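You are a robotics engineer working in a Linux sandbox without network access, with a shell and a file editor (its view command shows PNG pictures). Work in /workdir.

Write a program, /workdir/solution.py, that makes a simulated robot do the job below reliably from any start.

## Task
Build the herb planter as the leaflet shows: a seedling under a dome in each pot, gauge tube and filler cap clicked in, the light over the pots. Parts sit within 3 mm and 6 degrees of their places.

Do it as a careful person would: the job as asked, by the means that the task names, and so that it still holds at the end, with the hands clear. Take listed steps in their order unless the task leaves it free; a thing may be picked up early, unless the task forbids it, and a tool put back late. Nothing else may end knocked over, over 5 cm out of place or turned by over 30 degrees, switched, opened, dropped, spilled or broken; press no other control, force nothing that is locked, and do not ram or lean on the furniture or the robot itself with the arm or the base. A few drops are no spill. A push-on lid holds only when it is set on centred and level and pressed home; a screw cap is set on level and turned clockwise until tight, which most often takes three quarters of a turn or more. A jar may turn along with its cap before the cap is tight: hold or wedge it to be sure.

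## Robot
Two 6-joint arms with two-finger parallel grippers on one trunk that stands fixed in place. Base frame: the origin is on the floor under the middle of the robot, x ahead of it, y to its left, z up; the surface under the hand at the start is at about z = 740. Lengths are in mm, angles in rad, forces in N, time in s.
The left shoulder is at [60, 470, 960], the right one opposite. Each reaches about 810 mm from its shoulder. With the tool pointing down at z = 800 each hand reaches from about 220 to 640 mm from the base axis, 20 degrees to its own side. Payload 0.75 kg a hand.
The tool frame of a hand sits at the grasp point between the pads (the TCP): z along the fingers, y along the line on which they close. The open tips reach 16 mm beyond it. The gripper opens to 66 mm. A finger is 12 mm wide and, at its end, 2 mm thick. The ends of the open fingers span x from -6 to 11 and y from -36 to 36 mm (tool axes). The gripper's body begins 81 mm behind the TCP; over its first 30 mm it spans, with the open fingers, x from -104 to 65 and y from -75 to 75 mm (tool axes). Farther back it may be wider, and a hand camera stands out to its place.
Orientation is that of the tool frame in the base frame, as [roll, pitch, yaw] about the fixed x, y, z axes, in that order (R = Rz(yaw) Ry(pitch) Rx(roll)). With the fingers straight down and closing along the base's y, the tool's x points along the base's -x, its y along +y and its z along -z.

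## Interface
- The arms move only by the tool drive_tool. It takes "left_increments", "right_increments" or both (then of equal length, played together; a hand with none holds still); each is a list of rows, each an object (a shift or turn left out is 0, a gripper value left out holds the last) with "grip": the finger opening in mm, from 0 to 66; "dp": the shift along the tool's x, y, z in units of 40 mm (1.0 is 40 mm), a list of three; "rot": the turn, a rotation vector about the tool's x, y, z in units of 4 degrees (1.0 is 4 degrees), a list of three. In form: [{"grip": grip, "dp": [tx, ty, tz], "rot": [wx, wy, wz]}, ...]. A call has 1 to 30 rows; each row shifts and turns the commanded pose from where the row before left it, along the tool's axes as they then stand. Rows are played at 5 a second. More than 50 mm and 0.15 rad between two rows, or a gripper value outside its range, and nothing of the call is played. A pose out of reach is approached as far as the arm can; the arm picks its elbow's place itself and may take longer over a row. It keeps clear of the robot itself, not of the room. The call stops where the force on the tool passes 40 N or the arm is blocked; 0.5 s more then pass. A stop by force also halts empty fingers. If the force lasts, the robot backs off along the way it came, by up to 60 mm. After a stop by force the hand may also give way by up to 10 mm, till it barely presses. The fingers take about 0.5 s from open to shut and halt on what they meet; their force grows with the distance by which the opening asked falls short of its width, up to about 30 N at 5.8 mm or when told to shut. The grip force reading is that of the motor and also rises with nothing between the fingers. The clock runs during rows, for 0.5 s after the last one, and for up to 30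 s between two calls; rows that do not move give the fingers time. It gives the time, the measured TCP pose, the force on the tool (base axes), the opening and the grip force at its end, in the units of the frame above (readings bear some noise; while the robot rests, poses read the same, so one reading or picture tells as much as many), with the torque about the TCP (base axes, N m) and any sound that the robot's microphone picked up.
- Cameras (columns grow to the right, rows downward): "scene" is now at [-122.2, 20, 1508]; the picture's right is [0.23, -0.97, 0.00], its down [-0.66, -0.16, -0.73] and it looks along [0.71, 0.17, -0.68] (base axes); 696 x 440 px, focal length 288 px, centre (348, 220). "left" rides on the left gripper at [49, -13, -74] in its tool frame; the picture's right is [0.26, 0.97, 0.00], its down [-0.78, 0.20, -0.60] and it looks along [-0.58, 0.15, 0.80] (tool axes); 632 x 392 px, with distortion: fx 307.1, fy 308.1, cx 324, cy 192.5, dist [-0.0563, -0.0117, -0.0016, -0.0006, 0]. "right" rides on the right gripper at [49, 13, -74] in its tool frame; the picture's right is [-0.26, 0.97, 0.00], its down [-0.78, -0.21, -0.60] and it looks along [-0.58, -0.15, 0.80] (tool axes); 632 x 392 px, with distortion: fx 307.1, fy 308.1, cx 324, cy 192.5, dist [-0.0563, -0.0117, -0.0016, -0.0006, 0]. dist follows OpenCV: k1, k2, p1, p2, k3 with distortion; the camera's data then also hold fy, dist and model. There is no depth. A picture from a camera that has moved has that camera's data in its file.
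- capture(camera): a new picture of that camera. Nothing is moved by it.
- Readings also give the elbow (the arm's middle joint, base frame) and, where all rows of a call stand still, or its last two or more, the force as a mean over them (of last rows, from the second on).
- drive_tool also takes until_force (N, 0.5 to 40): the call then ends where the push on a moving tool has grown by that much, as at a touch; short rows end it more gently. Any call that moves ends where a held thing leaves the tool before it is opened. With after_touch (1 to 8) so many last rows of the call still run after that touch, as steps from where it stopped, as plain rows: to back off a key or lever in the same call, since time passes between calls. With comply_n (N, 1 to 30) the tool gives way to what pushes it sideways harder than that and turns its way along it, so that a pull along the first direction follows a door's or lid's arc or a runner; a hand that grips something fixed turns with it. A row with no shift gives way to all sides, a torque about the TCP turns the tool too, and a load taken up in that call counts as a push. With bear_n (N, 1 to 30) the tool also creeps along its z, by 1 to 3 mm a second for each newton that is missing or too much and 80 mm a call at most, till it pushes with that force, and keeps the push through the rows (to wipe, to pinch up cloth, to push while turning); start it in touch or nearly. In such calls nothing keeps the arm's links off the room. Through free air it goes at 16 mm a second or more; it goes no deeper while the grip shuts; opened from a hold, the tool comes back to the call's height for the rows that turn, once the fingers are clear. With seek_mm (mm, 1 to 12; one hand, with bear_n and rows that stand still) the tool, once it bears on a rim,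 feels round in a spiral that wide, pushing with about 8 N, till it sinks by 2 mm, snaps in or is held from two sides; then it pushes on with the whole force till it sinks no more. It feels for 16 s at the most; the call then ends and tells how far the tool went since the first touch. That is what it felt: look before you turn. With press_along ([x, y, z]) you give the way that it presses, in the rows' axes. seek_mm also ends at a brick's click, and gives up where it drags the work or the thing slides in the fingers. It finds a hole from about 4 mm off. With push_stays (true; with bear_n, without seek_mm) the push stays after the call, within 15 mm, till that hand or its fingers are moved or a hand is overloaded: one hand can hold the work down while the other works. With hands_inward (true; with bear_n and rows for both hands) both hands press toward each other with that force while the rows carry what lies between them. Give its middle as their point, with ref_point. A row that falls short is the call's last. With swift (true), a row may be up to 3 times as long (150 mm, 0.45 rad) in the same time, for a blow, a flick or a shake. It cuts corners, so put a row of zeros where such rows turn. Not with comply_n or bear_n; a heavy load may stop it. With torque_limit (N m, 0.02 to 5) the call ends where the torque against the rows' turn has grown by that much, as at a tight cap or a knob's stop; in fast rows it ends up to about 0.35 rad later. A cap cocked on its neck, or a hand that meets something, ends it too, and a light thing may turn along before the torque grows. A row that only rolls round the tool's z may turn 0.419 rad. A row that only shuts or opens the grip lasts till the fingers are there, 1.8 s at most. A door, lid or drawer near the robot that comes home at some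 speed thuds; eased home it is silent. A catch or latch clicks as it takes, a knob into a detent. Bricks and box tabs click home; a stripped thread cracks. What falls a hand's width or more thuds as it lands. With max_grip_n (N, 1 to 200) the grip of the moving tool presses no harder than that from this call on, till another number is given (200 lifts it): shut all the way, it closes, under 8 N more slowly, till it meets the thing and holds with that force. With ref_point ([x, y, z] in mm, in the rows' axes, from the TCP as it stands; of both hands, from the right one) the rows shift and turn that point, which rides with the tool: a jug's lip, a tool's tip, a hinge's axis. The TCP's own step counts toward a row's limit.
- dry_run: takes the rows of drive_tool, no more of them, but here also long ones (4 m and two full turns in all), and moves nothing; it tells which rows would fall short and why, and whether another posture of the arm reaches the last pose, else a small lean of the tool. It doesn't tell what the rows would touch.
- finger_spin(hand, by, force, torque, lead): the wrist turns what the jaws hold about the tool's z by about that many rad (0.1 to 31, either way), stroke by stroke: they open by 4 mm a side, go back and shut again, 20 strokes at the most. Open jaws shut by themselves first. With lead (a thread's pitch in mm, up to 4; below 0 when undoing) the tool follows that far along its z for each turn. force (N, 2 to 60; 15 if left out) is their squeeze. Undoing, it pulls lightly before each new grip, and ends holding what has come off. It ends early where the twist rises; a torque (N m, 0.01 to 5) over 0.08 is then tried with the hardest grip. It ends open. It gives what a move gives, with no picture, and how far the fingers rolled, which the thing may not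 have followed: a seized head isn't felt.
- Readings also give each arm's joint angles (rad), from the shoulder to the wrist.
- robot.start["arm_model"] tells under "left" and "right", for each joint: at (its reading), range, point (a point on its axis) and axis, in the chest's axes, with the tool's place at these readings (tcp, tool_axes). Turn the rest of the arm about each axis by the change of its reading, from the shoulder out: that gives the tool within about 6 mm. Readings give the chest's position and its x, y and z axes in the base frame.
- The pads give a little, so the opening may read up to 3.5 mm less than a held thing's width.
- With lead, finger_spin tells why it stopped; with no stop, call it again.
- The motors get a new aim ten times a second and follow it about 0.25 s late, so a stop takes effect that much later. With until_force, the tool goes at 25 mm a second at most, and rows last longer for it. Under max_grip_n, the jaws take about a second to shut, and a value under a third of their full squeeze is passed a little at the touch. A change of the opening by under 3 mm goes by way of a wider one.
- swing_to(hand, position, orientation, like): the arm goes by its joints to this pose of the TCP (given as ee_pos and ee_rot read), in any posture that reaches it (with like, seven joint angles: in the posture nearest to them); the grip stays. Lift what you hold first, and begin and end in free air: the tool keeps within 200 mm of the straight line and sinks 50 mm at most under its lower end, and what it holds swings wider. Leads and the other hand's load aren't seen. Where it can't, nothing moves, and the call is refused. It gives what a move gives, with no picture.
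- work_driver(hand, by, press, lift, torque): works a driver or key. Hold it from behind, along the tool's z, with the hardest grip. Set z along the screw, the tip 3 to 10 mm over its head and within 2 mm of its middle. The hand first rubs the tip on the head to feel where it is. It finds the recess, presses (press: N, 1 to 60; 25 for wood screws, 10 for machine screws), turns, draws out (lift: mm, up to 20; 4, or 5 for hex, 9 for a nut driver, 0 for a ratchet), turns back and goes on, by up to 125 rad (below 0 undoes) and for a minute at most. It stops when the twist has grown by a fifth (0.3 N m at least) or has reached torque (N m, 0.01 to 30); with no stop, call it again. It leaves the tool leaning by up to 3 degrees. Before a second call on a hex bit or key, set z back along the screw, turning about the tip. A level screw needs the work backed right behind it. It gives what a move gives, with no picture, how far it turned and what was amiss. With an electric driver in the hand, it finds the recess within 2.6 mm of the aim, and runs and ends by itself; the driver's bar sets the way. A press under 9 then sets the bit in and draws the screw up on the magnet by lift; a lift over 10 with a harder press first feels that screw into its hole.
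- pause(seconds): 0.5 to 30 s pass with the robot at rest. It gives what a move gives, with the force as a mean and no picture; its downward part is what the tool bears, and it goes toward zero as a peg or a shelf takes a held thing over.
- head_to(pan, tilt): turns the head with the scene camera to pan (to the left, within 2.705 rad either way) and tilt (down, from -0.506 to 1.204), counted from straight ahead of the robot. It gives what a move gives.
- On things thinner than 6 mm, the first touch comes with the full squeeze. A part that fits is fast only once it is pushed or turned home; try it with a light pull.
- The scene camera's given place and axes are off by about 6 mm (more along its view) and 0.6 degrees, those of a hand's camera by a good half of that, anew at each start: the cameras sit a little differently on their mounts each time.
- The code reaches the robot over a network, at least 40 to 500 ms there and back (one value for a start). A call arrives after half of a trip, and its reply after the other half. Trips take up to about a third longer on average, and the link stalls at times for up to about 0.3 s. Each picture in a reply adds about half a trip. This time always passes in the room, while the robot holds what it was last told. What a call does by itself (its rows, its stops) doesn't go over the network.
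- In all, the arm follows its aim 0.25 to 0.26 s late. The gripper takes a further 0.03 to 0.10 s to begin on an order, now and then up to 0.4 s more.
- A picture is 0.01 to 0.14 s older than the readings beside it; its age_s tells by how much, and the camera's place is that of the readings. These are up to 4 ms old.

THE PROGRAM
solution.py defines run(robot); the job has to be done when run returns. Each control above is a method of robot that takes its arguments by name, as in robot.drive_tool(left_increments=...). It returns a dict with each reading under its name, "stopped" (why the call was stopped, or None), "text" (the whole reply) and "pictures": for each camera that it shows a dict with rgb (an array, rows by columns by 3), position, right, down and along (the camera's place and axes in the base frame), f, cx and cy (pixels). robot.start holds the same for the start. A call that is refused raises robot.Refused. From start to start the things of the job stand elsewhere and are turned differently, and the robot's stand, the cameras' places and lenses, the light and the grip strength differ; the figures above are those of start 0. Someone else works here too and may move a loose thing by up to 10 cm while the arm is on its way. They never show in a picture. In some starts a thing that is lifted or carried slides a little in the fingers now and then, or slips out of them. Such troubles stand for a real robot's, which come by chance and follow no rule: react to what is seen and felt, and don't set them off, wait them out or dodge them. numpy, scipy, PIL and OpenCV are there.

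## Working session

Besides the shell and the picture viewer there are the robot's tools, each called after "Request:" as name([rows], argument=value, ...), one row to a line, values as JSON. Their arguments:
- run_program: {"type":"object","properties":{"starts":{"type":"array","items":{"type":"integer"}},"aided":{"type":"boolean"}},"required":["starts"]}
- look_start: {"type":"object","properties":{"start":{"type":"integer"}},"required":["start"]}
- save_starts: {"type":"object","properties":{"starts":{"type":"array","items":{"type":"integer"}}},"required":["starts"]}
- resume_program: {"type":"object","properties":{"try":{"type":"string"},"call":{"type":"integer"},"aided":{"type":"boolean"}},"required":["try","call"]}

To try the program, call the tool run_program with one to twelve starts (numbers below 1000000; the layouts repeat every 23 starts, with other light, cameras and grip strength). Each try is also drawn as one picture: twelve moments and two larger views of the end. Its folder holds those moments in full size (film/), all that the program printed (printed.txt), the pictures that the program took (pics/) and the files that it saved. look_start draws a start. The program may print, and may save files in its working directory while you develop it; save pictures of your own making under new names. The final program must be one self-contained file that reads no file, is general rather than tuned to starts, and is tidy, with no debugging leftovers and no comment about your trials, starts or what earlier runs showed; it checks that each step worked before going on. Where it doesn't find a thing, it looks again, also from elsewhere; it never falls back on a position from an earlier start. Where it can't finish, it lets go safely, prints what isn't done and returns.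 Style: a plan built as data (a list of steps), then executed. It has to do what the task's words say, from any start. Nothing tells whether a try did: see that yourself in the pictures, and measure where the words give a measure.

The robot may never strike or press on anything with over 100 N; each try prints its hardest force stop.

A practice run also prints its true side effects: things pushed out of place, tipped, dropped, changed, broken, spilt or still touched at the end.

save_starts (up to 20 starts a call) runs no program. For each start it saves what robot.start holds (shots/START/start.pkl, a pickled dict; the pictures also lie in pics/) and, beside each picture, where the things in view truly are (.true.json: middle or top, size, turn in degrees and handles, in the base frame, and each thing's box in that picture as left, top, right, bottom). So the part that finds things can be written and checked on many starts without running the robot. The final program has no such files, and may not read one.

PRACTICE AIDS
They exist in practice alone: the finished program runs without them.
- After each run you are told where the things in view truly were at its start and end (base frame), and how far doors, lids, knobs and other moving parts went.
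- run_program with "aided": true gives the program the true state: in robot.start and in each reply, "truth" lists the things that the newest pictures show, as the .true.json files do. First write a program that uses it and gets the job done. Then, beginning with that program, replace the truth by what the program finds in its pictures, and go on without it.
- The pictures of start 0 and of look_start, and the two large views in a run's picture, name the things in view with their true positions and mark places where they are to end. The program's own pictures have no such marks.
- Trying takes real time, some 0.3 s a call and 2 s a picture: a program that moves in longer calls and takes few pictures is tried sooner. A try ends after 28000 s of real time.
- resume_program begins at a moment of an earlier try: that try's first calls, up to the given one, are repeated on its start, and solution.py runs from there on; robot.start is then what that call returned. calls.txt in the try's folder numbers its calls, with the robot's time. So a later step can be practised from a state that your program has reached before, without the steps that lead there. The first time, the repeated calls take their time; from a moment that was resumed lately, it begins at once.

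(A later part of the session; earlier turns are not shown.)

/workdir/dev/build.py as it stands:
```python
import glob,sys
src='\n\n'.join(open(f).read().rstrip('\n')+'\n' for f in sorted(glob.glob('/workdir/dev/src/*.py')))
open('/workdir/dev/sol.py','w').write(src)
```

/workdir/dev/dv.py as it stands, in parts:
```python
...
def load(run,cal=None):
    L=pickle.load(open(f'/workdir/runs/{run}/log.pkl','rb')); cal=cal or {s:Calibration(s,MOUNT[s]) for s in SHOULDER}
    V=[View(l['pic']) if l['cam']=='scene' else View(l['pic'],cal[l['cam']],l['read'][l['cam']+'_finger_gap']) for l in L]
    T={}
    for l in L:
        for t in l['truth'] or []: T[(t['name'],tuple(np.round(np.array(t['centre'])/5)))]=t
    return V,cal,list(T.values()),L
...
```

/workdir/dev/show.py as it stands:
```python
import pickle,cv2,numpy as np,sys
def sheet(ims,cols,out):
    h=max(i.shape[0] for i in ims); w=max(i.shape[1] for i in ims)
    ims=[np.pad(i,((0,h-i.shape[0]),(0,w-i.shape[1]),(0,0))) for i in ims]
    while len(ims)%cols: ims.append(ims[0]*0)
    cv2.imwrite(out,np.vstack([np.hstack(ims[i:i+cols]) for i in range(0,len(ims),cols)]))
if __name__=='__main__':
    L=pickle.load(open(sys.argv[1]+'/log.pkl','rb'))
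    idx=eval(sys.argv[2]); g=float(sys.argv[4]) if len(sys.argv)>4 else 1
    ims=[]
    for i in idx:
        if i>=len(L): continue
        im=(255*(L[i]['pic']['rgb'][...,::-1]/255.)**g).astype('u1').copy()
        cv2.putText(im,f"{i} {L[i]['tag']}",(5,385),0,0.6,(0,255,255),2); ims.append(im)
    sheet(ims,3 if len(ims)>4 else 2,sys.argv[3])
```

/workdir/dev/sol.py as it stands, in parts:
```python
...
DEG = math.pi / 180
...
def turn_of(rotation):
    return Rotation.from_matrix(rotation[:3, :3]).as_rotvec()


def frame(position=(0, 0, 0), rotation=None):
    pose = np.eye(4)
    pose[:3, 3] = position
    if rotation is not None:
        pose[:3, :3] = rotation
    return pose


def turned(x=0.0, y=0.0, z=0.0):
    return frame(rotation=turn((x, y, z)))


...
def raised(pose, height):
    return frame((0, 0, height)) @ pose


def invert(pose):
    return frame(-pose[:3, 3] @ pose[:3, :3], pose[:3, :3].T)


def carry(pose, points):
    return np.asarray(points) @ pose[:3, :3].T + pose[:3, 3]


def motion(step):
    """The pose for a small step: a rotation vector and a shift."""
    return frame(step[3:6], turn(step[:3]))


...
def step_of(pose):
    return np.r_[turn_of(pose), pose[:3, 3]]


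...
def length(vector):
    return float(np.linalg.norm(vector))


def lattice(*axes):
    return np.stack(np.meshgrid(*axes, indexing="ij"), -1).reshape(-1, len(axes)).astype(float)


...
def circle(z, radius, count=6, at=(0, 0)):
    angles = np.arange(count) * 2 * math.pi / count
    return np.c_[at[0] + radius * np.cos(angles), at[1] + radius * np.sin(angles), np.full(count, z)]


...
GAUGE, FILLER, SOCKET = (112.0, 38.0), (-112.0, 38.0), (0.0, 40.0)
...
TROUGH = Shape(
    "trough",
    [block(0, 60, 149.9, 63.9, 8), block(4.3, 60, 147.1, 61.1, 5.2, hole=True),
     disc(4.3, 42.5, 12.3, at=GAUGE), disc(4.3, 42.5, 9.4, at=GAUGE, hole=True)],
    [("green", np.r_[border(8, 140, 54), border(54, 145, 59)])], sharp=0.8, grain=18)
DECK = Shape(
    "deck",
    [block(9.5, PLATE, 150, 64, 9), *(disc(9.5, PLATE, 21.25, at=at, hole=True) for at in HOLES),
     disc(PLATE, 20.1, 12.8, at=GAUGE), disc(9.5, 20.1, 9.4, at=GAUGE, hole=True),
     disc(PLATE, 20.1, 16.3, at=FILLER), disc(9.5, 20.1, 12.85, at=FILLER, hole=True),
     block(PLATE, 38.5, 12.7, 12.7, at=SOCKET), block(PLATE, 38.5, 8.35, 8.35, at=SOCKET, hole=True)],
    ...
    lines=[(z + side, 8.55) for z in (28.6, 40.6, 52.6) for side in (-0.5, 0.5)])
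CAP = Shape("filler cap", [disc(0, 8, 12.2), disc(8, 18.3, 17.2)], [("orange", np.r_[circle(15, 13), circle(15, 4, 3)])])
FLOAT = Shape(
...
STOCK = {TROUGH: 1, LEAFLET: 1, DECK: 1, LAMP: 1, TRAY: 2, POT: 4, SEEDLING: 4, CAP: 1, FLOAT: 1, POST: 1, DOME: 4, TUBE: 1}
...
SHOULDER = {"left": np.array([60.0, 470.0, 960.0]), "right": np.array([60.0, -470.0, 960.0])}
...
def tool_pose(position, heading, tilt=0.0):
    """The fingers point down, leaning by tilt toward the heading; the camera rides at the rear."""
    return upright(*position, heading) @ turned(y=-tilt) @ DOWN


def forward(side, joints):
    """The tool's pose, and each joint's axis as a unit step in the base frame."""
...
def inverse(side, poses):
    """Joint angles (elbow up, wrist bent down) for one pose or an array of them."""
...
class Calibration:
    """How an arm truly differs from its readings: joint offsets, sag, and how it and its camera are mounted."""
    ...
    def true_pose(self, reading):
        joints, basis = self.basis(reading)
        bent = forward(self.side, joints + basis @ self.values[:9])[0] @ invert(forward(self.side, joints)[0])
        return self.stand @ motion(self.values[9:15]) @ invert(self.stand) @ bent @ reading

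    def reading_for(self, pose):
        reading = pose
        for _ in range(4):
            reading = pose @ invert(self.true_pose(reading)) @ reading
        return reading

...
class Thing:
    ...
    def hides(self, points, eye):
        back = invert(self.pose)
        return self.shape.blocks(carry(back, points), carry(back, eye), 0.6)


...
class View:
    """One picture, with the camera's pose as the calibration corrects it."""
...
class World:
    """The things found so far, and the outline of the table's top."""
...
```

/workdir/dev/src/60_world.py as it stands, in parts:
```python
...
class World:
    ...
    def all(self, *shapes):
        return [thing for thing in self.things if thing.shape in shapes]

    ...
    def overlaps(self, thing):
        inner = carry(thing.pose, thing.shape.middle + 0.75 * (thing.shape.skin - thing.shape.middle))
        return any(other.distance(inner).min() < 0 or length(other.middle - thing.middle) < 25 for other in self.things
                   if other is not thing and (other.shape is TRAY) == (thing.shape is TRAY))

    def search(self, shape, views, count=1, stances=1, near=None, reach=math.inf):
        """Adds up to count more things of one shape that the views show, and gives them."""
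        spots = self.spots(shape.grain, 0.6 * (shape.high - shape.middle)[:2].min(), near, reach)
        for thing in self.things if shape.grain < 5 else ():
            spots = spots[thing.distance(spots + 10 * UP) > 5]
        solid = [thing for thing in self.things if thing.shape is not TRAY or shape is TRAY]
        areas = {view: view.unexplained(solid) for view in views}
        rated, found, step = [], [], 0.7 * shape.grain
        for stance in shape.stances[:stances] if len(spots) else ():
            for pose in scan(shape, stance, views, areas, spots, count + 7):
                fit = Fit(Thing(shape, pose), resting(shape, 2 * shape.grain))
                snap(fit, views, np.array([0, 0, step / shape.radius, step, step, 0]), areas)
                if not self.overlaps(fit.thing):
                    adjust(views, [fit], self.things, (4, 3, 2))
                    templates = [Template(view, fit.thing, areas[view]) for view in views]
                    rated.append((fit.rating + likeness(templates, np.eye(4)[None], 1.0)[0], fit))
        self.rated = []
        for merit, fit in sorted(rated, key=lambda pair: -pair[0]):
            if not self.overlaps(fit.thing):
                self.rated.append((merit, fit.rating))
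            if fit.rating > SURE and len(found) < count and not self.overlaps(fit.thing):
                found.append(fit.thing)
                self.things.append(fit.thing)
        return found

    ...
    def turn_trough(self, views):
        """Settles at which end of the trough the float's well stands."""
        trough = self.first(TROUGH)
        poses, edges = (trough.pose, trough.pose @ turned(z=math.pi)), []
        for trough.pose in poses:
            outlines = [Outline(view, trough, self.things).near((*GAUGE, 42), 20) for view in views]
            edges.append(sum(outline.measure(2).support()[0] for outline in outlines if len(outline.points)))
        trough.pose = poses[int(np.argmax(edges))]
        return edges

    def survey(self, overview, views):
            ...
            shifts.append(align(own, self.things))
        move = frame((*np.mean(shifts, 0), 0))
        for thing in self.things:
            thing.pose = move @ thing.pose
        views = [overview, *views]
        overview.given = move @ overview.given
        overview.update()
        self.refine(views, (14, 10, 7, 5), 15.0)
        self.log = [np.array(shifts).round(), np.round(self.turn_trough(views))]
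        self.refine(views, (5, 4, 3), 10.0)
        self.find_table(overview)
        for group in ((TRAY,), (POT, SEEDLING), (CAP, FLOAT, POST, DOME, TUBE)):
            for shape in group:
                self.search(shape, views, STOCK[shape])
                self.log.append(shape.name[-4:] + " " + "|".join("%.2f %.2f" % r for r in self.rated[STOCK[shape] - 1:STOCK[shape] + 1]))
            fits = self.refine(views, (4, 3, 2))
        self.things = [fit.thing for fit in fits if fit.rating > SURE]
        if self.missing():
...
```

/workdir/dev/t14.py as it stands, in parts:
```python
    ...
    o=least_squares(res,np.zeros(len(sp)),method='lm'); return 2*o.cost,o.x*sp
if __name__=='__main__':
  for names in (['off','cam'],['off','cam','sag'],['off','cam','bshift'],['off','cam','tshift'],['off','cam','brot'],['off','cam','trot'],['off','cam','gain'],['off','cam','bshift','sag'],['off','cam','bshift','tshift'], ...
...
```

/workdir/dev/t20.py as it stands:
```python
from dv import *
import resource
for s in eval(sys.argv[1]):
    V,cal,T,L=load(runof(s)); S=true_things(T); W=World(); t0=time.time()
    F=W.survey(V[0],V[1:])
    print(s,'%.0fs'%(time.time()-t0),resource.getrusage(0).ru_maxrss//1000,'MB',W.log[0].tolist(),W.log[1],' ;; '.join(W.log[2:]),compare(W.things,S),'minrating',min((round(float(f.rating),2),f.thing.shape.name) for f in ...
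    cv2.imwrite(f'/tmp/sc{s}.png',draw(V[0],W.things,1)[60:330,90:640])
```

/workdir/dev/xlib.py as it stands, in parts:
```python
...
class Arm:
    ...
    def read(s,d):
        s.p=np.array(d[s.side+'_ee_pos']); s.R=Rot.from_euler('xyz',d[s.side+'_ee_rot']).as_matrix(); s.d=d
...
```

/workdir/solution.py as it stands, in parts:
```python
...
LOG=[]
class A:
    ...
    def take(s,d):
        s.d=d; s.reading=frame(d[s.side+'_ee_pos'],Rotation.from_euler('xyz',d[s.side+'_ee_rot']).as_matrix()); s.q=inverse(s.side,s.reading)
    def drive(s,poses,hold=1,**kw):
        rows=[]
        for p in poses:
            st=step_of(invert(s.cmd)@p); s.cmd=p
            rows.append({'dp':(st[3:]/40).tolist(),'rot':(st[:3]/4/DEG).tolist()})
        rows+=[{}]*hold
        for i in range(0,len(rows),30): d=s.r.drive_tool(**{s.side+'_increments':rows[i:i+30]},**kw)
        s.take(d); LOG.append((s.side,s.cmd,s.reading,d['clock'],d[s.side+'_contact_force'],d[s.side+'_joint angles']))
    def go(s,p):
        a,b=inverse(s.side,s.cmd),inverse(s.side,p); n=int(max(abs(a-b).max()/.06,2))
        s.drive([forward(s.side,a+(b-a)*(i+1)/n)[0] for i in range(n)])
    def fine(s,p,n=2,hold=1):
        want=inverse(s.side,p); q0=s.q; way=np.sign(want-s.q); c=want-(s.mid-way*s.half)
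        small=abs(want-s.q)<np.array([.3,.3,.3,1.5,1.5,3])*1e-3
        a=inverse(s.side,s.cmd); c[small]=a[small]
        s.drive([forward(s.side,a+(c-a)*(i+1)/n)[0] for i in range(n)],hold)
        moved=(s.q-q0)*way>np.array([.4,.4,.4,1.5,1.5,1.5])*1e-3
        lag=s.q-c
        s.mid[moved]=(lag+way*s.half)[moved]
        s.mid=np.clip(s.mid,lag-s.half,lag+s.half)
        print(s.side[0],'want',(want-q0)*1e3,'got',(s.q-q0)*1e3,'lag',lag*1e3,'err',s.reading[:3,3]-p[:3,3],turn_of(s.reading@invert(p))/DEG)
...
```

```bash
cd /workdir; python - <<'EOF'
s=open('solution.py').read()
s=s[:s.index('    def fine(')]+'''    def approach(s,c,rise=14,w=np.array([8,0,20,20,20,20])*1e-3,hold=1):
        goal=inverse(s.side,c); top=inverse(s.side,raised(c,rise)); way=np.sign(goal-inverse(s.side,raised(c,-3)))*-1
        way[0]=1
        off=forward(s.side,top-way*w)[0]; off[2,3]=c[2,3]+rise+6; top=inverse(s.side,off)
        a=inverse(s.side,s.cmd)
        qs=[a+(top-a)*k for k in (.5,1,1)]+[top+(goal-top)*k for k in (.3,.55,.75,.9,1)]
        s.drive([forward(s.side,q)[0] for q in qs],hold)
    def show(s,tag,p):
        print(tag,'lag',(s.q-inverse(s.side,s.cmd))*1e3,'err',s.reading[:3,3]-p[:3,3],turn_of(s.reading@invert(p))/DEG,np.array(s.d[s.side+'_contact_force']))
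def run(robot):
    rng=np.random.default_rng(0)
    L,R=A(robot,'left'),A(robot,'right')
    L.go(tool_pose((170,560,1020),.5,0))
    for base,h,t in (((400,-60,900),50,0),((450,30,890),50,25),((330,-150,870),10,0),((500,80,870),70,40)):
        p=tool_pose(base,h*DEG,t*DEG); R.go(raised(p,30)); c=p
        for k in range(5):
            R.approach(c); R.show('app',p)
            if k>=2: 
                p=frame((*rng.normal(size=2)*1.5,0))@p
            if k<4: c=c@invert(R.reading)@p
            else: p=R.reading
        R.take(robot.pause(seconds=2)); R.show('pause',p)
        for k in range(4):
            R.drive([raised(R.cmd,-2),raised(R.cmd,-4)]); p=raised(p,-4); R.show('down',p)
    pickle.dump(LOG,open('log.pkl','wb'))
'''
open('solution.py','w').write(s)
EOF
```

```text
(no output)
```

Request:
run_program(starts=[0], aided=true)

```text
start 0: the program ran to its end; ended at 99 s after 45 calls; force stops 0; side effects: none; picture: runs/014_start0/film.png
truly, at the start (base frame, mm): planter trough middle [522.0, -31.0, 770.0], turned -91.0 degrees; planter deck middle [480.0, 384.0, 763.0], turned 180.0 degrees; seedling pot middle [376.0, -125.0, 766.0], turned -120.0 degrees; basil seedling middle [608.0, -379.0, 780.0], turned -98.0 degrees; seedling dome middle [538.0, -281.0, 765.0], turned -110.0 degrees; seedling pot middle [752.0, -350.0, 766.0], turned -96.0 degrees; basil seedling middle [295.0, -207.0, 776.0], turned -163.0 degrees; seedling dome middle [522.0, -570.0, 761.0], turned 11.0 degrees; seedling pot middle [385.0, 115.0, 766.0], turned 65.0 degrees; basil seedling middle [407.0, -316.0, 780.0], turned 133.0 degrees; seedling dome middle [368.0, -250.0, 765.0], turned -9.0 degrees; seedling pot middle [618.0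, -304.0, 770.0], turned 21.0 degrees; basil seedling middle [633.0, -111.0, 776.0], turned -130.0 degrees; seedling dome middle [426.0, -395.0, 765.0], turned -2.0 degrees; level float middle [568.0, -444.0, 788.0], turned -91.0 degrees; light post middle [604.0, 250.0, 809.0], turned -90.0 degrees
truly, at the end (base frame, mm): planter trough middle [522.0, -31.0, 770.0], turned -91.0 degrees; planter deck middle [480.0, 384.0, 763.0], turned 180.0 degrees; seedling pot middle [376.0, -125.0, 766.0], turned -120.0 degrees; basil seedling middle [608.0, -379.0, 780.0], turned -98.0 degrees; seedling dome middle [538.0, -281.0, 765.0], turned -110.0 degrees; seedling pot middle [752.0, -350.0, 766.0], turned -96.0 degrees; basil seedling middle [295.0, -207.0, 776.0], turned -163.0 degrees; seedling pot middle [385.0, 115.0, 766.0], turned 65.0 degrees; basil seedling middle [407.0, -316.0, 780.0], turned 133.0 degrees; seedling dome middle [368.0, -250.0, 765.0], turned -9.0 degrees; seedling pot middle [618.0, -304.0, 770.0], turned 21.0 degrees; basil seedling middle [633.0, -111.0, 776.0], turned -130.0 degrees; seedling dome middle [426.0, -395.0, 765.0], turned -2.0 degrees; light post middle [604.0, 250.0, 809.0], turned -90.0 degrees; grow light middle [437.0, 250.0, 757.0], turned 0.0 degrees; gauge tube middle [358.0, -313.0, 774.0], turned 101.0 degrees
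 -0.2] [0.2 0.1 2.4]
app lag [-1.6 -1.8 -6.3 -2.5  1.8  3.7] err [ 0.1  0.3 -3.5] [-0.2 -0.2 -0. ] [1.3 1.7 1.9]
pause lag [-1.3 -1.4 -5.5 -2.5  3.6  4. ] err [-0.5 -0.3 -0.7] [-0.1  0.1  0. ] [1.  1.6 2. ]
down lag [-2.5 -4.8 -4.3  0.3  3.7 -0.5] err [-0.3 -0.5  1. ] [-0.   0.1  0.1] [1.7 2.  3.1]
down lag [-2.2 -8.8 -3.5  0.   2.9 -0.2] err [-0.2 -0.2  3.3] [ 0.2 -0.1  0.1] [ 0.  -0.2  1.2]
down lag [-1.9 -8.3 -5.6 -0.1  4.5  0.2] err [-0.2  0.1  3.6] [ 0.2 -0.1  0.1] [0.4 0.5 2.6]
down lag [ -1.9  -6.9 -10.2  -0.1   7.7   0.1] err [0.1 0.5 4.2] [ 0.2 -0.1  0.1] [0.7 1.7 2.6]
app lag [-2.  -9.2 -3.2  5.7  1.8 -4.9] err [0.9 1.3 4.7] [ 0.6 -0.2  0. ] [-1.5 -2.1  2. ]
app lag [ -5.1 -10.5  -9.6   8.6  10.   -9.6] err [1.1 0.  2.2] [0.1 0.1 0. ] [ 1.3 -0.6  2.5]
app lag [-3.8 -7.1 -9.1  3.2  6.  -3.7] err [ 0.5  0.  -1.6] [-0.2 -0.2 -0.1] [ 0.4 -0.3  2.5]
app lag [-2.  -6.4 -6.7  0.2  2.4 -2.4] err [-0.3  0.  -0.9] [-0.1 -0.1  0.1] [1.  1.7 3.2]
app lag [ -6.3 -10.5  -5.1   7.4   3.6  -5.4] err [ 0.2 -0.7  1.3] [ 0.3  0.2 -0.3] [1.  0.2 2.6]
pause lag [ -5.9 -10.1  -3.1   7.4   1.2  -5. ] err [-0.3 -0.1 -0.7] [0. 0. 0.] [ 0.8 -0.4  2.4]
down lag [-6.3 -8.7 -6.8  7.4  3.6 -5.5] err [ 0.3  0.4 -0.3] [0. 0. 0.] [0.7 0.1 1.5]
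down lag [-6.3 -7.8 -7.6  7.5  3.4 -5.6] err [ 0.5  0.6 -0.5] [0. 0. 0.] [0.7 0.3 2. ]
down lag [ -6.1 -10.4  -5.7   6.8   3.4  -5.1] err [0.3 0.3 0.1] [ 0.  -0.1 -0. ] [0.  0.8 2.6]
down lag [ -6.1 -11.1  -3.4   7.7   1.1  -5.7] err [ 0.   0.2 -0.2] [ 0.1 -0.  -0. ] [0.9 0.6 3.1]
app lag [ -3.8   3.7 -24.9  -8.5  17.    9.8] err [ 3.5 -0.7  5.5] [ 0.  -0.2 -0.3] [-1.9 -1.5  2.1]
app lag [ -3.7   5.9 -18.2  -7.9  16.2   8.3] err [-1.  -0.8 -4.2] [-0.3  0.3  0.1] [2.2 2.2 1.6]
app lag [ -4.4   8.1 -10.8  -4.5  10.9   5.4] err [-0.3 -0.8 -3.9] [-0.1  0.2 -0. ] [4.3 5.  0.3]
app lag [ -3.9   2.1 -19.4 -10.2  12.5   8.8] err [1.5 1.  7.4] [ 0.4 -0.6 -0.1] [1.3 1.1 1.8]
app lag [ -4.9   1.7 -18.4  -4.   14.7   6.1] err [-0.5 -0.1 -0.1] [0.1 0.3 0.1] [1.8 2.  1.3]
pause lag [ -4.6   1.7 -14.8  -3.   11.2   4.7] err [-0.2  0.  -1.1] [0. 0. 0.] [0.4 0.4 1.6]
down lag [-3.8 -2.9 -7.5 -5.   9.8  6.9] err [-0.9 -0.4 -0.8] [-0.1  0.  -0.1] [-3.3 -3.9  2.1]
down lag [ -4.3   1.5 -15.7  -3.7  15.7   5.7] err [-0.8 -0.1 -1.1] [-0.1  0.1  0.1] [-3.  -2.3  2.1]
down lag [ -4.   -3.1 -12.8  -3.   12.1   4.4] err [-0.6  0.4  1.4] [ 0.1 -0.1  0.1] [0.9 1.1 2.4]
down lag [ -3.1  -2.4 -14.3  -5.1  12.    9.1] err [-0.7  0.8  1.4] [ 0.1 -0.  -0.1] [1.  1.3 2.5]
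```

```bash
cd /workdir; head -24 runs/014_start0/printed.txt
```

```text
app lag [-3.1 -5.4 -7.5 -0.5  2.9  4. ] err [2.4 0.1 5.1] [ 0.4 -0.4 -0.4] [0.6 1.3 1.7]
app lag [ -2.   -4.3 -11.6   1.1   5.9   0. ] err [-0.5  0.9  0.6] [0.1 0.1 0.3] [0.4 0.  2. ]
app lag [-1.9 -4.9 -7.4  1.7  5.3 -5. ] err [-0.7 -0.6 -0.9] [-0.1  0.1  0.3] [1.3 0.7 2.6]
app lag [ -1.   -3.2 -12.8   0.1   9.   -0.7] err [0.2 0.5 0.7] [-0.1 -0.1 -0.2] [-0.2 -1.3  1.6]
app lag [-2.8 -5.1 -7.8  3.8  5.9 -5.1] err [-0.1 -0.6 -0.5] [0.1 0.2 0.1] [0.9 1.5 2.5]
pause lag [-2.7 -4.1 -4.8  3.8  3.9 -5. ] err [-0.3 -0.3 -1.4] [-0.1  0.1  0. ] [1.5 1.  2. ]
down lag [-2.6 -3.4 -8.1  3.8  4.5 -4.9] err [ 0.1  0.3 -0.8] [0. 0. 0.] [1.3 0.3 2.4]
down lag [-2.7 -5.2 -5.9  3.8  2.1 -5.1] err [ 0.2  0.3 -0.5] [ 0.1 -0.1 -0. ] [0.3 1.  3.1]
down lag [ -2.6  -3.9 -12.4   3.8   9.3  -5. ] err [0.3 0.5 0.7] [0. 0. 0.] [0.2 0.5 2.8]
down lag [ -3.2  -0.8 -17.4   3.8  11.1  -5.6] err [1.  0.9 0.5] [0. 0. 0.] [0.2 0.9 2.5]
app lag [-3.1 -6.7 -7.6  2.3  7.6 -2.5] err [ 1.8 -0.3  6.5] [ 0.3 -0.2 -0.1] [0.4 0.4 3. ]
app lag [-4.  -3.  -5.4 -0.2  2.1  1.9] err [ 0.9 -0.4 -2.7] [-0.  -0.  -0.2] [1.1 2.1 2. ]
app lag [-3.6  0.5  3.   0.6 -0.5 -2.5] err [-1.4 -1.2 -5.2] [-0.5  0.3  0.2] [2.  3.  1.6]
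app lag [ -3.6  -5.5 -11.4   4.5  11.   -0.5] err [0.5 1.7 8.3] [ 0.6 -0.1 -0.2] [0.2 0.1 2.4]
app lag [-1.6 -1.8 -6.3 -2.5  1.8  3.7] err [ 0.1  0.3 -3.5] [-0.2 -0.2 -0. ] [1.3 1.7 1.9]
pause lag [-1.3 -1.4 -5.5 -2.5  3.6  4. ] err [-0.5 -0.3 -0.7] [-0.1  0.1  0. ] [1.  1.6 2. ]
down lag [-2.5 -4.8 -4.3  0.3  3.7 -0.5] err [-0.3 -0.5  1. ] [-0.   0.1  0.1] [1.7 2.  3.1]
down lag [-2.2 -8.8 -3.5  0.   2.9 -0.2] err [-0.2 -0.2  3.3] [ 0.2 -0.1  0.1] [ 0.  -0.2  1.2]
down lag [-1.9 -8.3 -5.6 -0.1  4.5  0.2] err [-0.2  0.1  3.6] [ 0.2 -0.1  0.1] [0.4 0.5 2.6]
down lag [ -1.9  -6.9 -10.2  -0.1   7.7   0.1] err [0.1 0.5 4.2] [ 0.2 -0.1  0.1] [0.7 1.7 2.6]
app lag [-2.  -9.2 -3.2  5.7  1.8 -4.9] err [0.9 1.3 4.7] [ 0.6 -0.2  0. ] [-1.5 -2.1  2. ]
app lag [ -5.1 -10.5  -9.6   8.6  10.   -9.6] err [1.1 0.  2.2] [0.1 0.1 0. ] [ 1.3 -0.6  2.5]
app lag [-3.8 -7.1 -9.1  3.2  6.  -3.7] err [ 0.5  0.  -1.6] [-0.2 -0.2 -0.1] [ 0.4 -0.3  2.5]
app lag [-2.  -6.4 -6.7  0.2  2.4 -2.4] err [-0.3  0.  -0.9] [-0.1 -0.1  0.1] [1.  1.7 3.2]
```

```bash
cd /workdir/dev
cat > plan_draw.py <<'EOF'
from dv import *
SH={s.name:s for s in STOCK}
def world(k):
    T,C,cal=pickle.load(open(f'/workdir/dev/worlds/w{k}.pkl','rb')); W=World(); W.corners=C; W.things=[Thing(SH[n],p) for n,p in T]; return W
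COL={'trough':(0,160,0),'deck':(90,90,90),'lamp':(200,0,200),'tray':(180,180,180),'leaflet':(0,200,200),'pot':(0,0,0),'seedling':(0,90,140),'dome':(255,120,0),'gauge tube':(255,0,255),'filler cap':(0,150,255),'float':(0,0,255),'post':(120,0,120)}
def topview(W,extra=(),res=3.6,label=''):
    im=np.full((int(760/res),int(1400/res),3),255,'u1'); px=lambda p:np.rint(np.c_[(750-p[:,1])/res,(900-p[:,0])/res]).astype('i4')
    cv2.polylines(im,[px(W.corners)],True,(200,120,60))
    for s in SHOULDER.values():
        for r in (570,700): cv2.circle(im,px(s[None])[0].tolist(),int(r/res),(200,220,255))
    for t,c in [(t,COL[t.shape.name]) for t in W.things]+[(t,(0,0,255)) for t in extra]:
        cv2.polylines(im,[cv2.convexHull(px(carry(t.pose,t.shape.skin)))],True,c)
        if t.shape in(TROUGH,DECK):
            for q in (GAUGE,SOCKET): cv2.circle(im,px(carry(t.pose,[(*q,0)]))[0].tolist(),2,c)
    cv2.putText(im,label,(3,14),0,.5,(0,0,0)); return im
if __name__=='__main__':
    ks=[k for k in range(23) if os.path.exists(f'/workdir/dev/worlds/w{k}.pkl')]
    sheet([topview(world(k),label=str(k)) for k in ks],4,'/tmp/top.png')
EOF
cat /tmp/cw.log; sleep 240; python plan_draw.py; cat /tmp/cw.log | wc -l
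```

```text
23 22
24 22
25 22
26 22
27 22
28 22
29 22
30 22
31 22
32 22
33 22
34 22
35 22
19
```

```bash
cd /workdir/dev; sleep 100; python plan_draw.py; cat /tmp/cw.log | wc -l
```

```text
22
```

View /tmp/top.png

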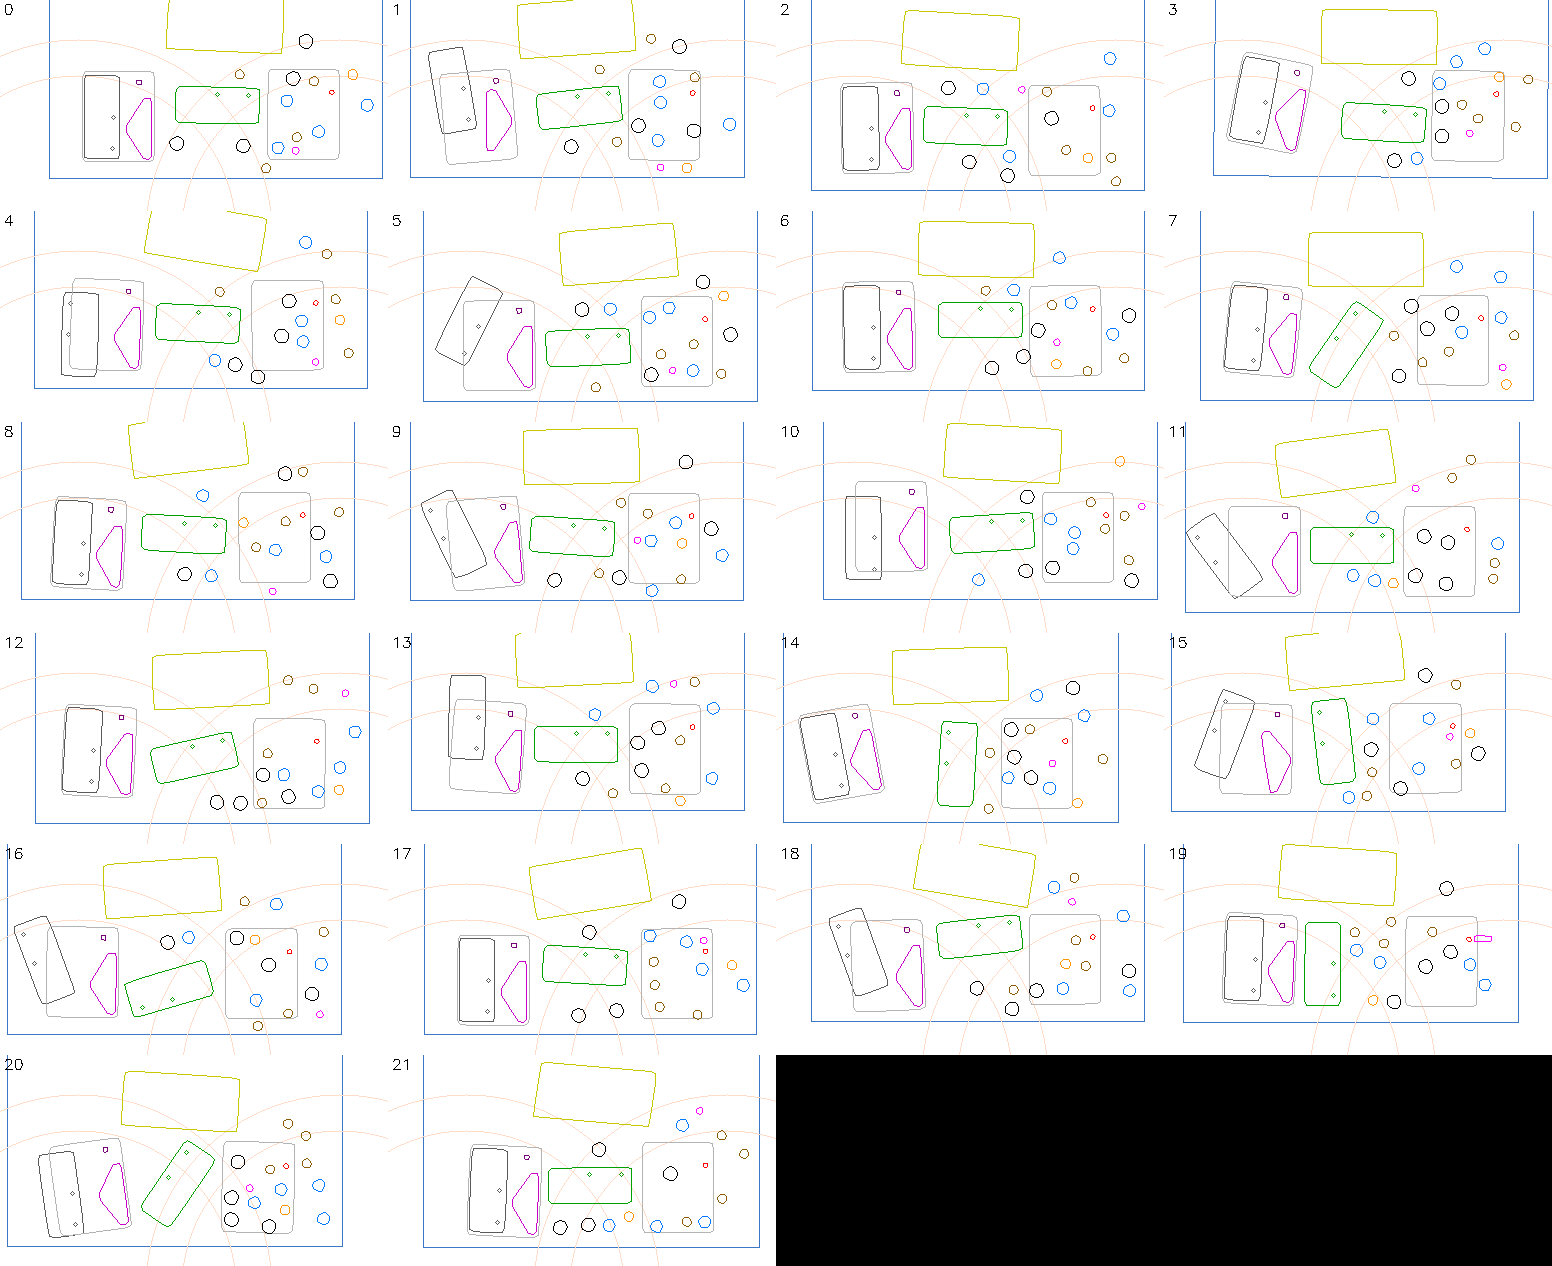

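```bash
cd /workdir/dev; cat > src/70_arm.py <<'EOF'
# ---------------------------------------------------------------- an arm

OPEN = 66.0
SPAN = 590.0


def wrist_of(poses):
    return poses[..., :3, 3] - HAND * poses[..., :3, 2]


def between(start, end, share):
    step = step_of(invert(start) @ end)
    return start @ motion(share * step)


class Arm:
    """One arm. Its poses are true ones; the readings and the command follow from the calibration."""

    def __init__(self, robot, side):
        self.robot, self.side, self.load, self.hold = robot, side, None, None
        self.take(robot.start)
        self.command = self.reading
        self.calibration = Calibration(side, invert(self.reading) @ View(robot.start["pictures"][side]).given)

    def take(self, reply):
        attitude = Rotation.from_euler("xyz", reply[f"{self.side}_ee_rot"]).as_matrix()
        self.reading = frame(reply[f"{self.side}_ee_pos"], attitude)
        self.gap = reply[f"{self.side}_finger_gap"]
        self.stopped = reply.get("stopped")

    @property
    def pose(self):
        return self.calibration.true_pose(self.reading)

    def look(self):
        return View(self.robot.capture(camera=self.side)["pictures"][self.side], self.calibration, self.gap)

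    def drive(self, commands, grip=None, rest=1, **options):
        """Plays one row for each commanded pose, and then some that stand still."""
        rows = []
        for command in list(commands) + [commands[-1] if len(commands) else self.command] * rest:
            step, self.command = step_of(invert(self.command) @ command), command
            rows.append({"dp": (step[3:] / 40).tolist(), "rot": (step[:3] / (4 * DEG)).tolist()})
        if grip is not None:
            rows[0]["grip"] = float(np.clip(grip, 0, OPEN))
        reply = self.robot.drive_tool(**{f"{self.side}_increments": rows}, **options)
        self.take(reply)
        if "out of reach" in reply["text"]:
            self.command = self.reading
        elif self.stopped or "bear_n" in options:
            self.command = frame(self.reading[:3, 3], self.command[:3, :3])

    def within_reach(self, pose):
        out = wrist_of(pose) - SHOULDER[self.side]
        return frame(-out * max(0, 1 - SPAN / length(out))) @ pose

    def way(self, poses):
        """Poses close together along a way through the given ones, which goes by the joints in between."""
        joints = [inverse(self.side, pose) for pose in poses]
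        result = []
        for start, end, first, last in zip(poses, poses[1:], joints, joints[1:]):
            count = 2 + int(max(np.abs(last - first).max() / 0.04, length(end[:3, 3] - start[:3, 3]) / 12))
            for share in np.arange(1, count + 1) / count:
                if np.abs(last - first)[[0, 3, 5]].max() < 0.3:
                    result.append(between(start, end, share))
                else:
                    pose = forward(self.side, first + share * (last - first))[0]
                    result.append(self.within_reach(raised(pose, start[2, 3] + share * (end - start)[2, 3] - pose[2, 3])))
        return result

    def follow(self, poses, grip=None, pace=None, **options):
        """Goes through the true poses, easing in and out; pace is the longest row in mm."""
        pace = pace or (30 if self.load else 42)
        commands = [self.command] + self.way([self.command] + [self.calibration.reading_for(pose) for pose in poses])
        steps = np.array([step_of(invert(a) @ b) for a, b in zip(commands, commands[1:])])
        marks = np.r_[0, np.cumsum(np.maximum(np.linalg.norm(steps[:, 3:], axis=1), 320 * np.linalg.norm(steps[:, :3], axis=1)))] / pace
        calls = 1 + int(marks[-1] / 25)
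        count = 3 + int(marks[-1] / calls + 0.999)
        speeds = np.minimum(np.minimum(np.arange(1, count + 1), np.arange(count, 0, -1)), 3.0)
        for call in range(calls):
            places = np.interp((call + np.cumsum(speeds) / speeds.sum()) * marks[-1] / calls, marks, np.arange(len(marks)))
            indices = np.minimum(places.astype(int), len(steps) - 1)
            self.drive([commands[i] @ motion((place - i) * steps[i]) for i, place in zip(indices, places)], grip, **options)
            if self.stopped:
                break

    def nudge(self, pose, gain=1.0, pace=5.0, **options):
        """Moves the command by as much as the tool is short of a true pose close by."""
        start, error = self.command, step_of(invert(self.reading) @ self.calibration.reading_for(pose))
        count = int(np.clip(max(length(error[3:]), 200 * length(error[:3])) / pace + 2, 2, 28))
        self.drive([start @ motion(gain * error * (k + 1) / count) for k in range(count)], **options)

    def miss(self, pose):
        return self.pose[:3, 3] - pose[:3, 3]

    def grip(self, gap, **options):
        self.drive([], gap, rest=3, **options)
EOF
cat > src/80_planning.py <<'EOF'
# ---------------------------------------------------------------- choosing grasps and ways

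TIP, PAD = 15.0, 2.0


def hand_points(gap):
    """Points over a hand in the tool's axes, and how much room each of them needs."""
    sections = np.array([(-76, -21, 21, 6, 30), (-52, -26, 29, 6, 30), (-36, -18, 20, 4, 25), (-20, -12, 16, 2, 17),
                         (0, -6, 12, 0, 8), (TIP, -5, 10, 0, 2)])
    parts = []
    for z in (TIP, 10, 4, -3, -11, -20, -28, -36, -44, -52, -64, -76):
        x0, x1, y0, y1 = (np.interp(z, sections[:, 0], column) for column in sections[:, 1:].T)
        parts += [lattice(np.linspace(x0, x1, 4), sign * (gap / 2 + np.array([y0, y1])), [z]) for sign in (1, -1)]
    boxes = (((-22, 22, 4), (-78, 78, 11), (-103, -77, 2)), ((38, 70, 3), (-30, 30, 4), (-102, -72, 2)),
             ((-112, -40, 5), (-24, 24, 4), (-141, -94, 3)), ((-35, 35, 3), (-35, 35, 3), (-235, -125, 4)))
    points = np.vstack(parts + [lattice(*(np.linspace(*axis) for axis in box)) for box in boxes])
    return points, np.interp(points[:, 2], (-70, -10, TIP), (6, 2, 0))


def room_for(points, things, floor=TABLE):
    """How far each point is from the table and from the nearest of the things."""
    room, flat = points[..., 2].ravel() - floor, points.reshape(-1, 3)
    low, high = flat.min(0), flat.max(0)
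    for thing in things:
        if length(thing.middle - np.clip(thing.middle, low, high)) < thing.shape.radius + 30:
            local = carry(invert(thing.pose), flat)
            near = np.flatnonzero(((local > thing.shape.low - 30) & (local < thing.shape.high + 30)).all(1))
            room[near] = np.minimum(room[near], thing.shape.distance(local[near]))
    return room.reshape(points.shape[:-1])


def placed(poses, points):
    return points @ poses[:, :3, :3].transpose(0, 2, 1) + poses[:, None, :3, 3]


def excess(values, limit, unit):
    return (np.maximum(values - limit, 0) / unit) ** 2


def strain(side, poses):
    """How awkward each tool pose is for the arm; infinite beyond its limits."""
    span, joints = np.linalg.norm(wrist_of(poses) - SHOULDER[side], axis=-1), inverse(side, poses)
    roll, bend = np.abs(joints[..., [3, 5]]).max(-1), joints[..., 4]
    cost = excess(span, 545, 35) + excess(-bend, -0.6, 0.25) + excess(roll, 0.5, 2.5) + excess(-span, -260, 40)
    return np.where((span < SPAN) & (span > 170) & (bend > 0.25) & (bend < 2.05) & (roll < 2.8), cost, np.inf)


def crowding(poses, gap, things, rises=(0,)):
    """How tight it is for the hand at each pose and straight above it; infinite where it would touch."""
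    points, needs = hand_points(gap)
    points = placed(poses, points)
    room = np.min([(room_for(points + rise * UP, things) - needs).min(1) for rise in rises], 0)
    return np.where(room > 0, excess(-room, -6, 4), np.inf)


class Grip(namedtuple("Grip", "at width headings force")):
    """Where the pads take a part, how thick it is there, and which ways the hand may head in its frame."""

    def grasp(self, heading, tilt, bite=7.0):
        return tool_pose(self.at, heading * DEG, tilt * DEG) @ frame((-PAD, 0, bite - TIP))


GRIPS = {
    TROUGH: [Grip((0, side * 62.5, 44), 3, (0, 180), 200) for side in (1, -1)],
    DECK: [Grip((*SOCKET, 27), 25.4, (0, 180), 200)],
    POT: [Grip((0, 0, 49), 49.4, (0,), 200)],
    SEEDLING: [Grip((0, 0, 53), 32.4, (0,), 200)],
    DOME: [Grip((0, 0, 24), 42.8, (0,), 200)],
    TUBE: [Grip((0, 0, 45), 17, (0,), 200)],
    CAP: [Grip((0, 0, 14), 34.4, (0,), 200)],
    FLOAT: [Grip((0, 0, 80), 5.5, (0,), 200)],
    POST: [Grip((0, 0, 90), 16, (0,), 200)],
    LAMP: [Grip((0, 0, 14), 25.6, (-90, 90), 200)],
}
TILTS = (-20, -10, 0, 8, 16, 24, 32, 40, 48)
Route = namedtuple("Route", "cost arm grip grasp start end")


def turns_of(shape, free=False):
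    """The turns about its own axis that leave a part as it is; with free, any turns."""
    step = 15 * DEG if free or shape.round else shape.period
    return np.array([turned(z=angle) for angle in np.arange(0, 2 * math.pi - 1e-6, step)])


def best_turns(arm, poses, grasps, gap, things, rise):
    """For each grasp, which of a part's like poses suits the arm best, and at what cost."""
    tools = poses[None] @ grasps[:, None]
    costs = np.maximum(strain(arm.side, tools), strain(arm.side, raised(tools, rise)))
    costs[np.abs(tools[..., 2, 1]) > 0.2] = np.inf
    possible = np.isfinite(costs)
    if possible.any():
        costs[possible] += crowding(tools[possible], gap, things, (0, 14, 32))
    return costs.min(1), poses[costs.argmin(1)]


def find_route(arms, world, thing, ends, rise=40.0):
    """The arm and grasp that best take a thing from where it is to one of the end poses."""
    others = [other for other in world.things if other is not thing]
    starts, routes = thing.pose @ turns_of(thing.shape), []
    for arm, grip in itertools.product(arms, GRIPS[thing.shape]):
        choices = list(itertools.product(grip.headings, TILTS))
        grasps = np.array([grip.grasp(*choice) for choice in choices])
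        picking, picks = best_turns(arm, starts, grasps, min(grip.width + 16, OPEN), others, 40.0)
        if np.isfinite(picking).any():
            placing, places = best_turns(arm, ends, grasps, grip.width + 6, others, rise)
            costs = picking + placing + [(tilt / (22 if tilt > 0 else 10)) ** 2 for _, tilt in choices]
            routes += [Route(cost, arm, grip, *rest) for cost, *rest in zip(costs, grasps, picks, places) if cost < np.inf]
    return min(routes, key=lambda route: route.cost, default=None)


def find_outlook(arm, world, points, like, distances=(150, 190, 240), skip=()):
    """A tool pose, turned much like a given one, from which the hand's camera has a clear view of the points."""
    middle, heading = points.mean(0), math.atan2(-like[0, 1], like[1, 1])
    mount = arm.calibration.mount
    choices = lattice(np.arange(-180, 180, 20), (-10, 5, 20, 35), distances)
    poses = np.array([tool_pose(middle, heading + swing * DEG, tilt * DEG) @ frame(-carry(mount, np.array([0, -0.27, 0.96]) * distance))
                      for swing, tilt, distance in choices])
    costs = strain(arm.side, poses) + (choices[:, 0] / 60) ** 2 + (choices[:, 1] / 25) ** 2 + (choices[:, 2] - distances[0]) / 50
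    things, rated = [thing for thing in world.things if thing is not arm.load], []
    for index in np.argsort(costs):
        if costs[index] >= min(rated, default=(np.inf,))[0]:
            break
        cost = costs[index] + crowding(raised(poses[index, None], -15), OPEN, things)[0]
        if cost < np.inf:
            eye = (poses[index] @ mount)[:3, 3]
            hidden = [thing.hides(points, eye) for thing in things if thing not in skip and length(thing.middle - middle) < thing.shape.radius + 150]
            rated.append((cost + 12 * np.any(hidden + [np.zeros(len(points))], 0).mean(), index))
    return poses[min(rated)[1]] if rated else None


def find_way(arm, world, goal, gap):
    """Poses that lead the hand and its load up, over the things, and down to the goal."""
    start, points = arm.pose, hand_points(gap)[0][::2]
    if arm.load:
        points = np.vstack([points, carry(arm.hold, arm.load.shape.skin)])
    things = [thing for thing in world.things if thing is not arm.load]
    near = length(goal[:3, 3] - start[:3, 3]) < 130
    for height in np.arange(min(start[2, 3], goal[2, 3]), 1150, 15):
        ends = [arm.within_reach(raised(pose, max(0, height - pose[2, 3]))) for pose in (start, goal)]
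        room = room_for(placed(np.array(ends[:1] + arm.way(ends)), points), things).min(1)
        if room.min() > (10 if near else 25):
            break
    return ends + [goal]
EOF
python - <<'EOF'
import re
s=open('/workdir/dev/src/60_world.py').read()
s=s.replace("        self.rated = []\n","").replace("""            if not self.overlaps(fit.thing):
                self.rated.append((merit, fit.rating))
""","").replace("for merit, fit in sorted(rated","for _, fit in sorted(rated")
s=s.replace("        self.log = [np.array(shifts).round(), np.round(self.turn_trough(views))]\n","        self.turn_trough(views)\n").replace("        return edges\n","")
s=re.sub(r" +self\.log\.append\(.*\n","",s)
open('/workdir/dev/src/60_world.py','w').write(s)
s=open('/workdir/dev/t20.py').read().replace("W.log[0].tolist(),W.log[1],' ;; '.join(W.log[2:]),","")
open('/workdir/dev/t20.py','w').write(s)
EOF
grep -rn "out of reach" ../runs/*/printed.txt | head -3; grep -n "log\b" src/*.py
```

```text
src/40_vision.py:49:    """A picture's log colours, freed of exposure and colour cast by the blue of the table."""
src/40_vision.py:50:    logs = np.log(cv2.GaussianBlur(rgb.astype(np.float32), (0, 0), 0.8) + 8)
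```

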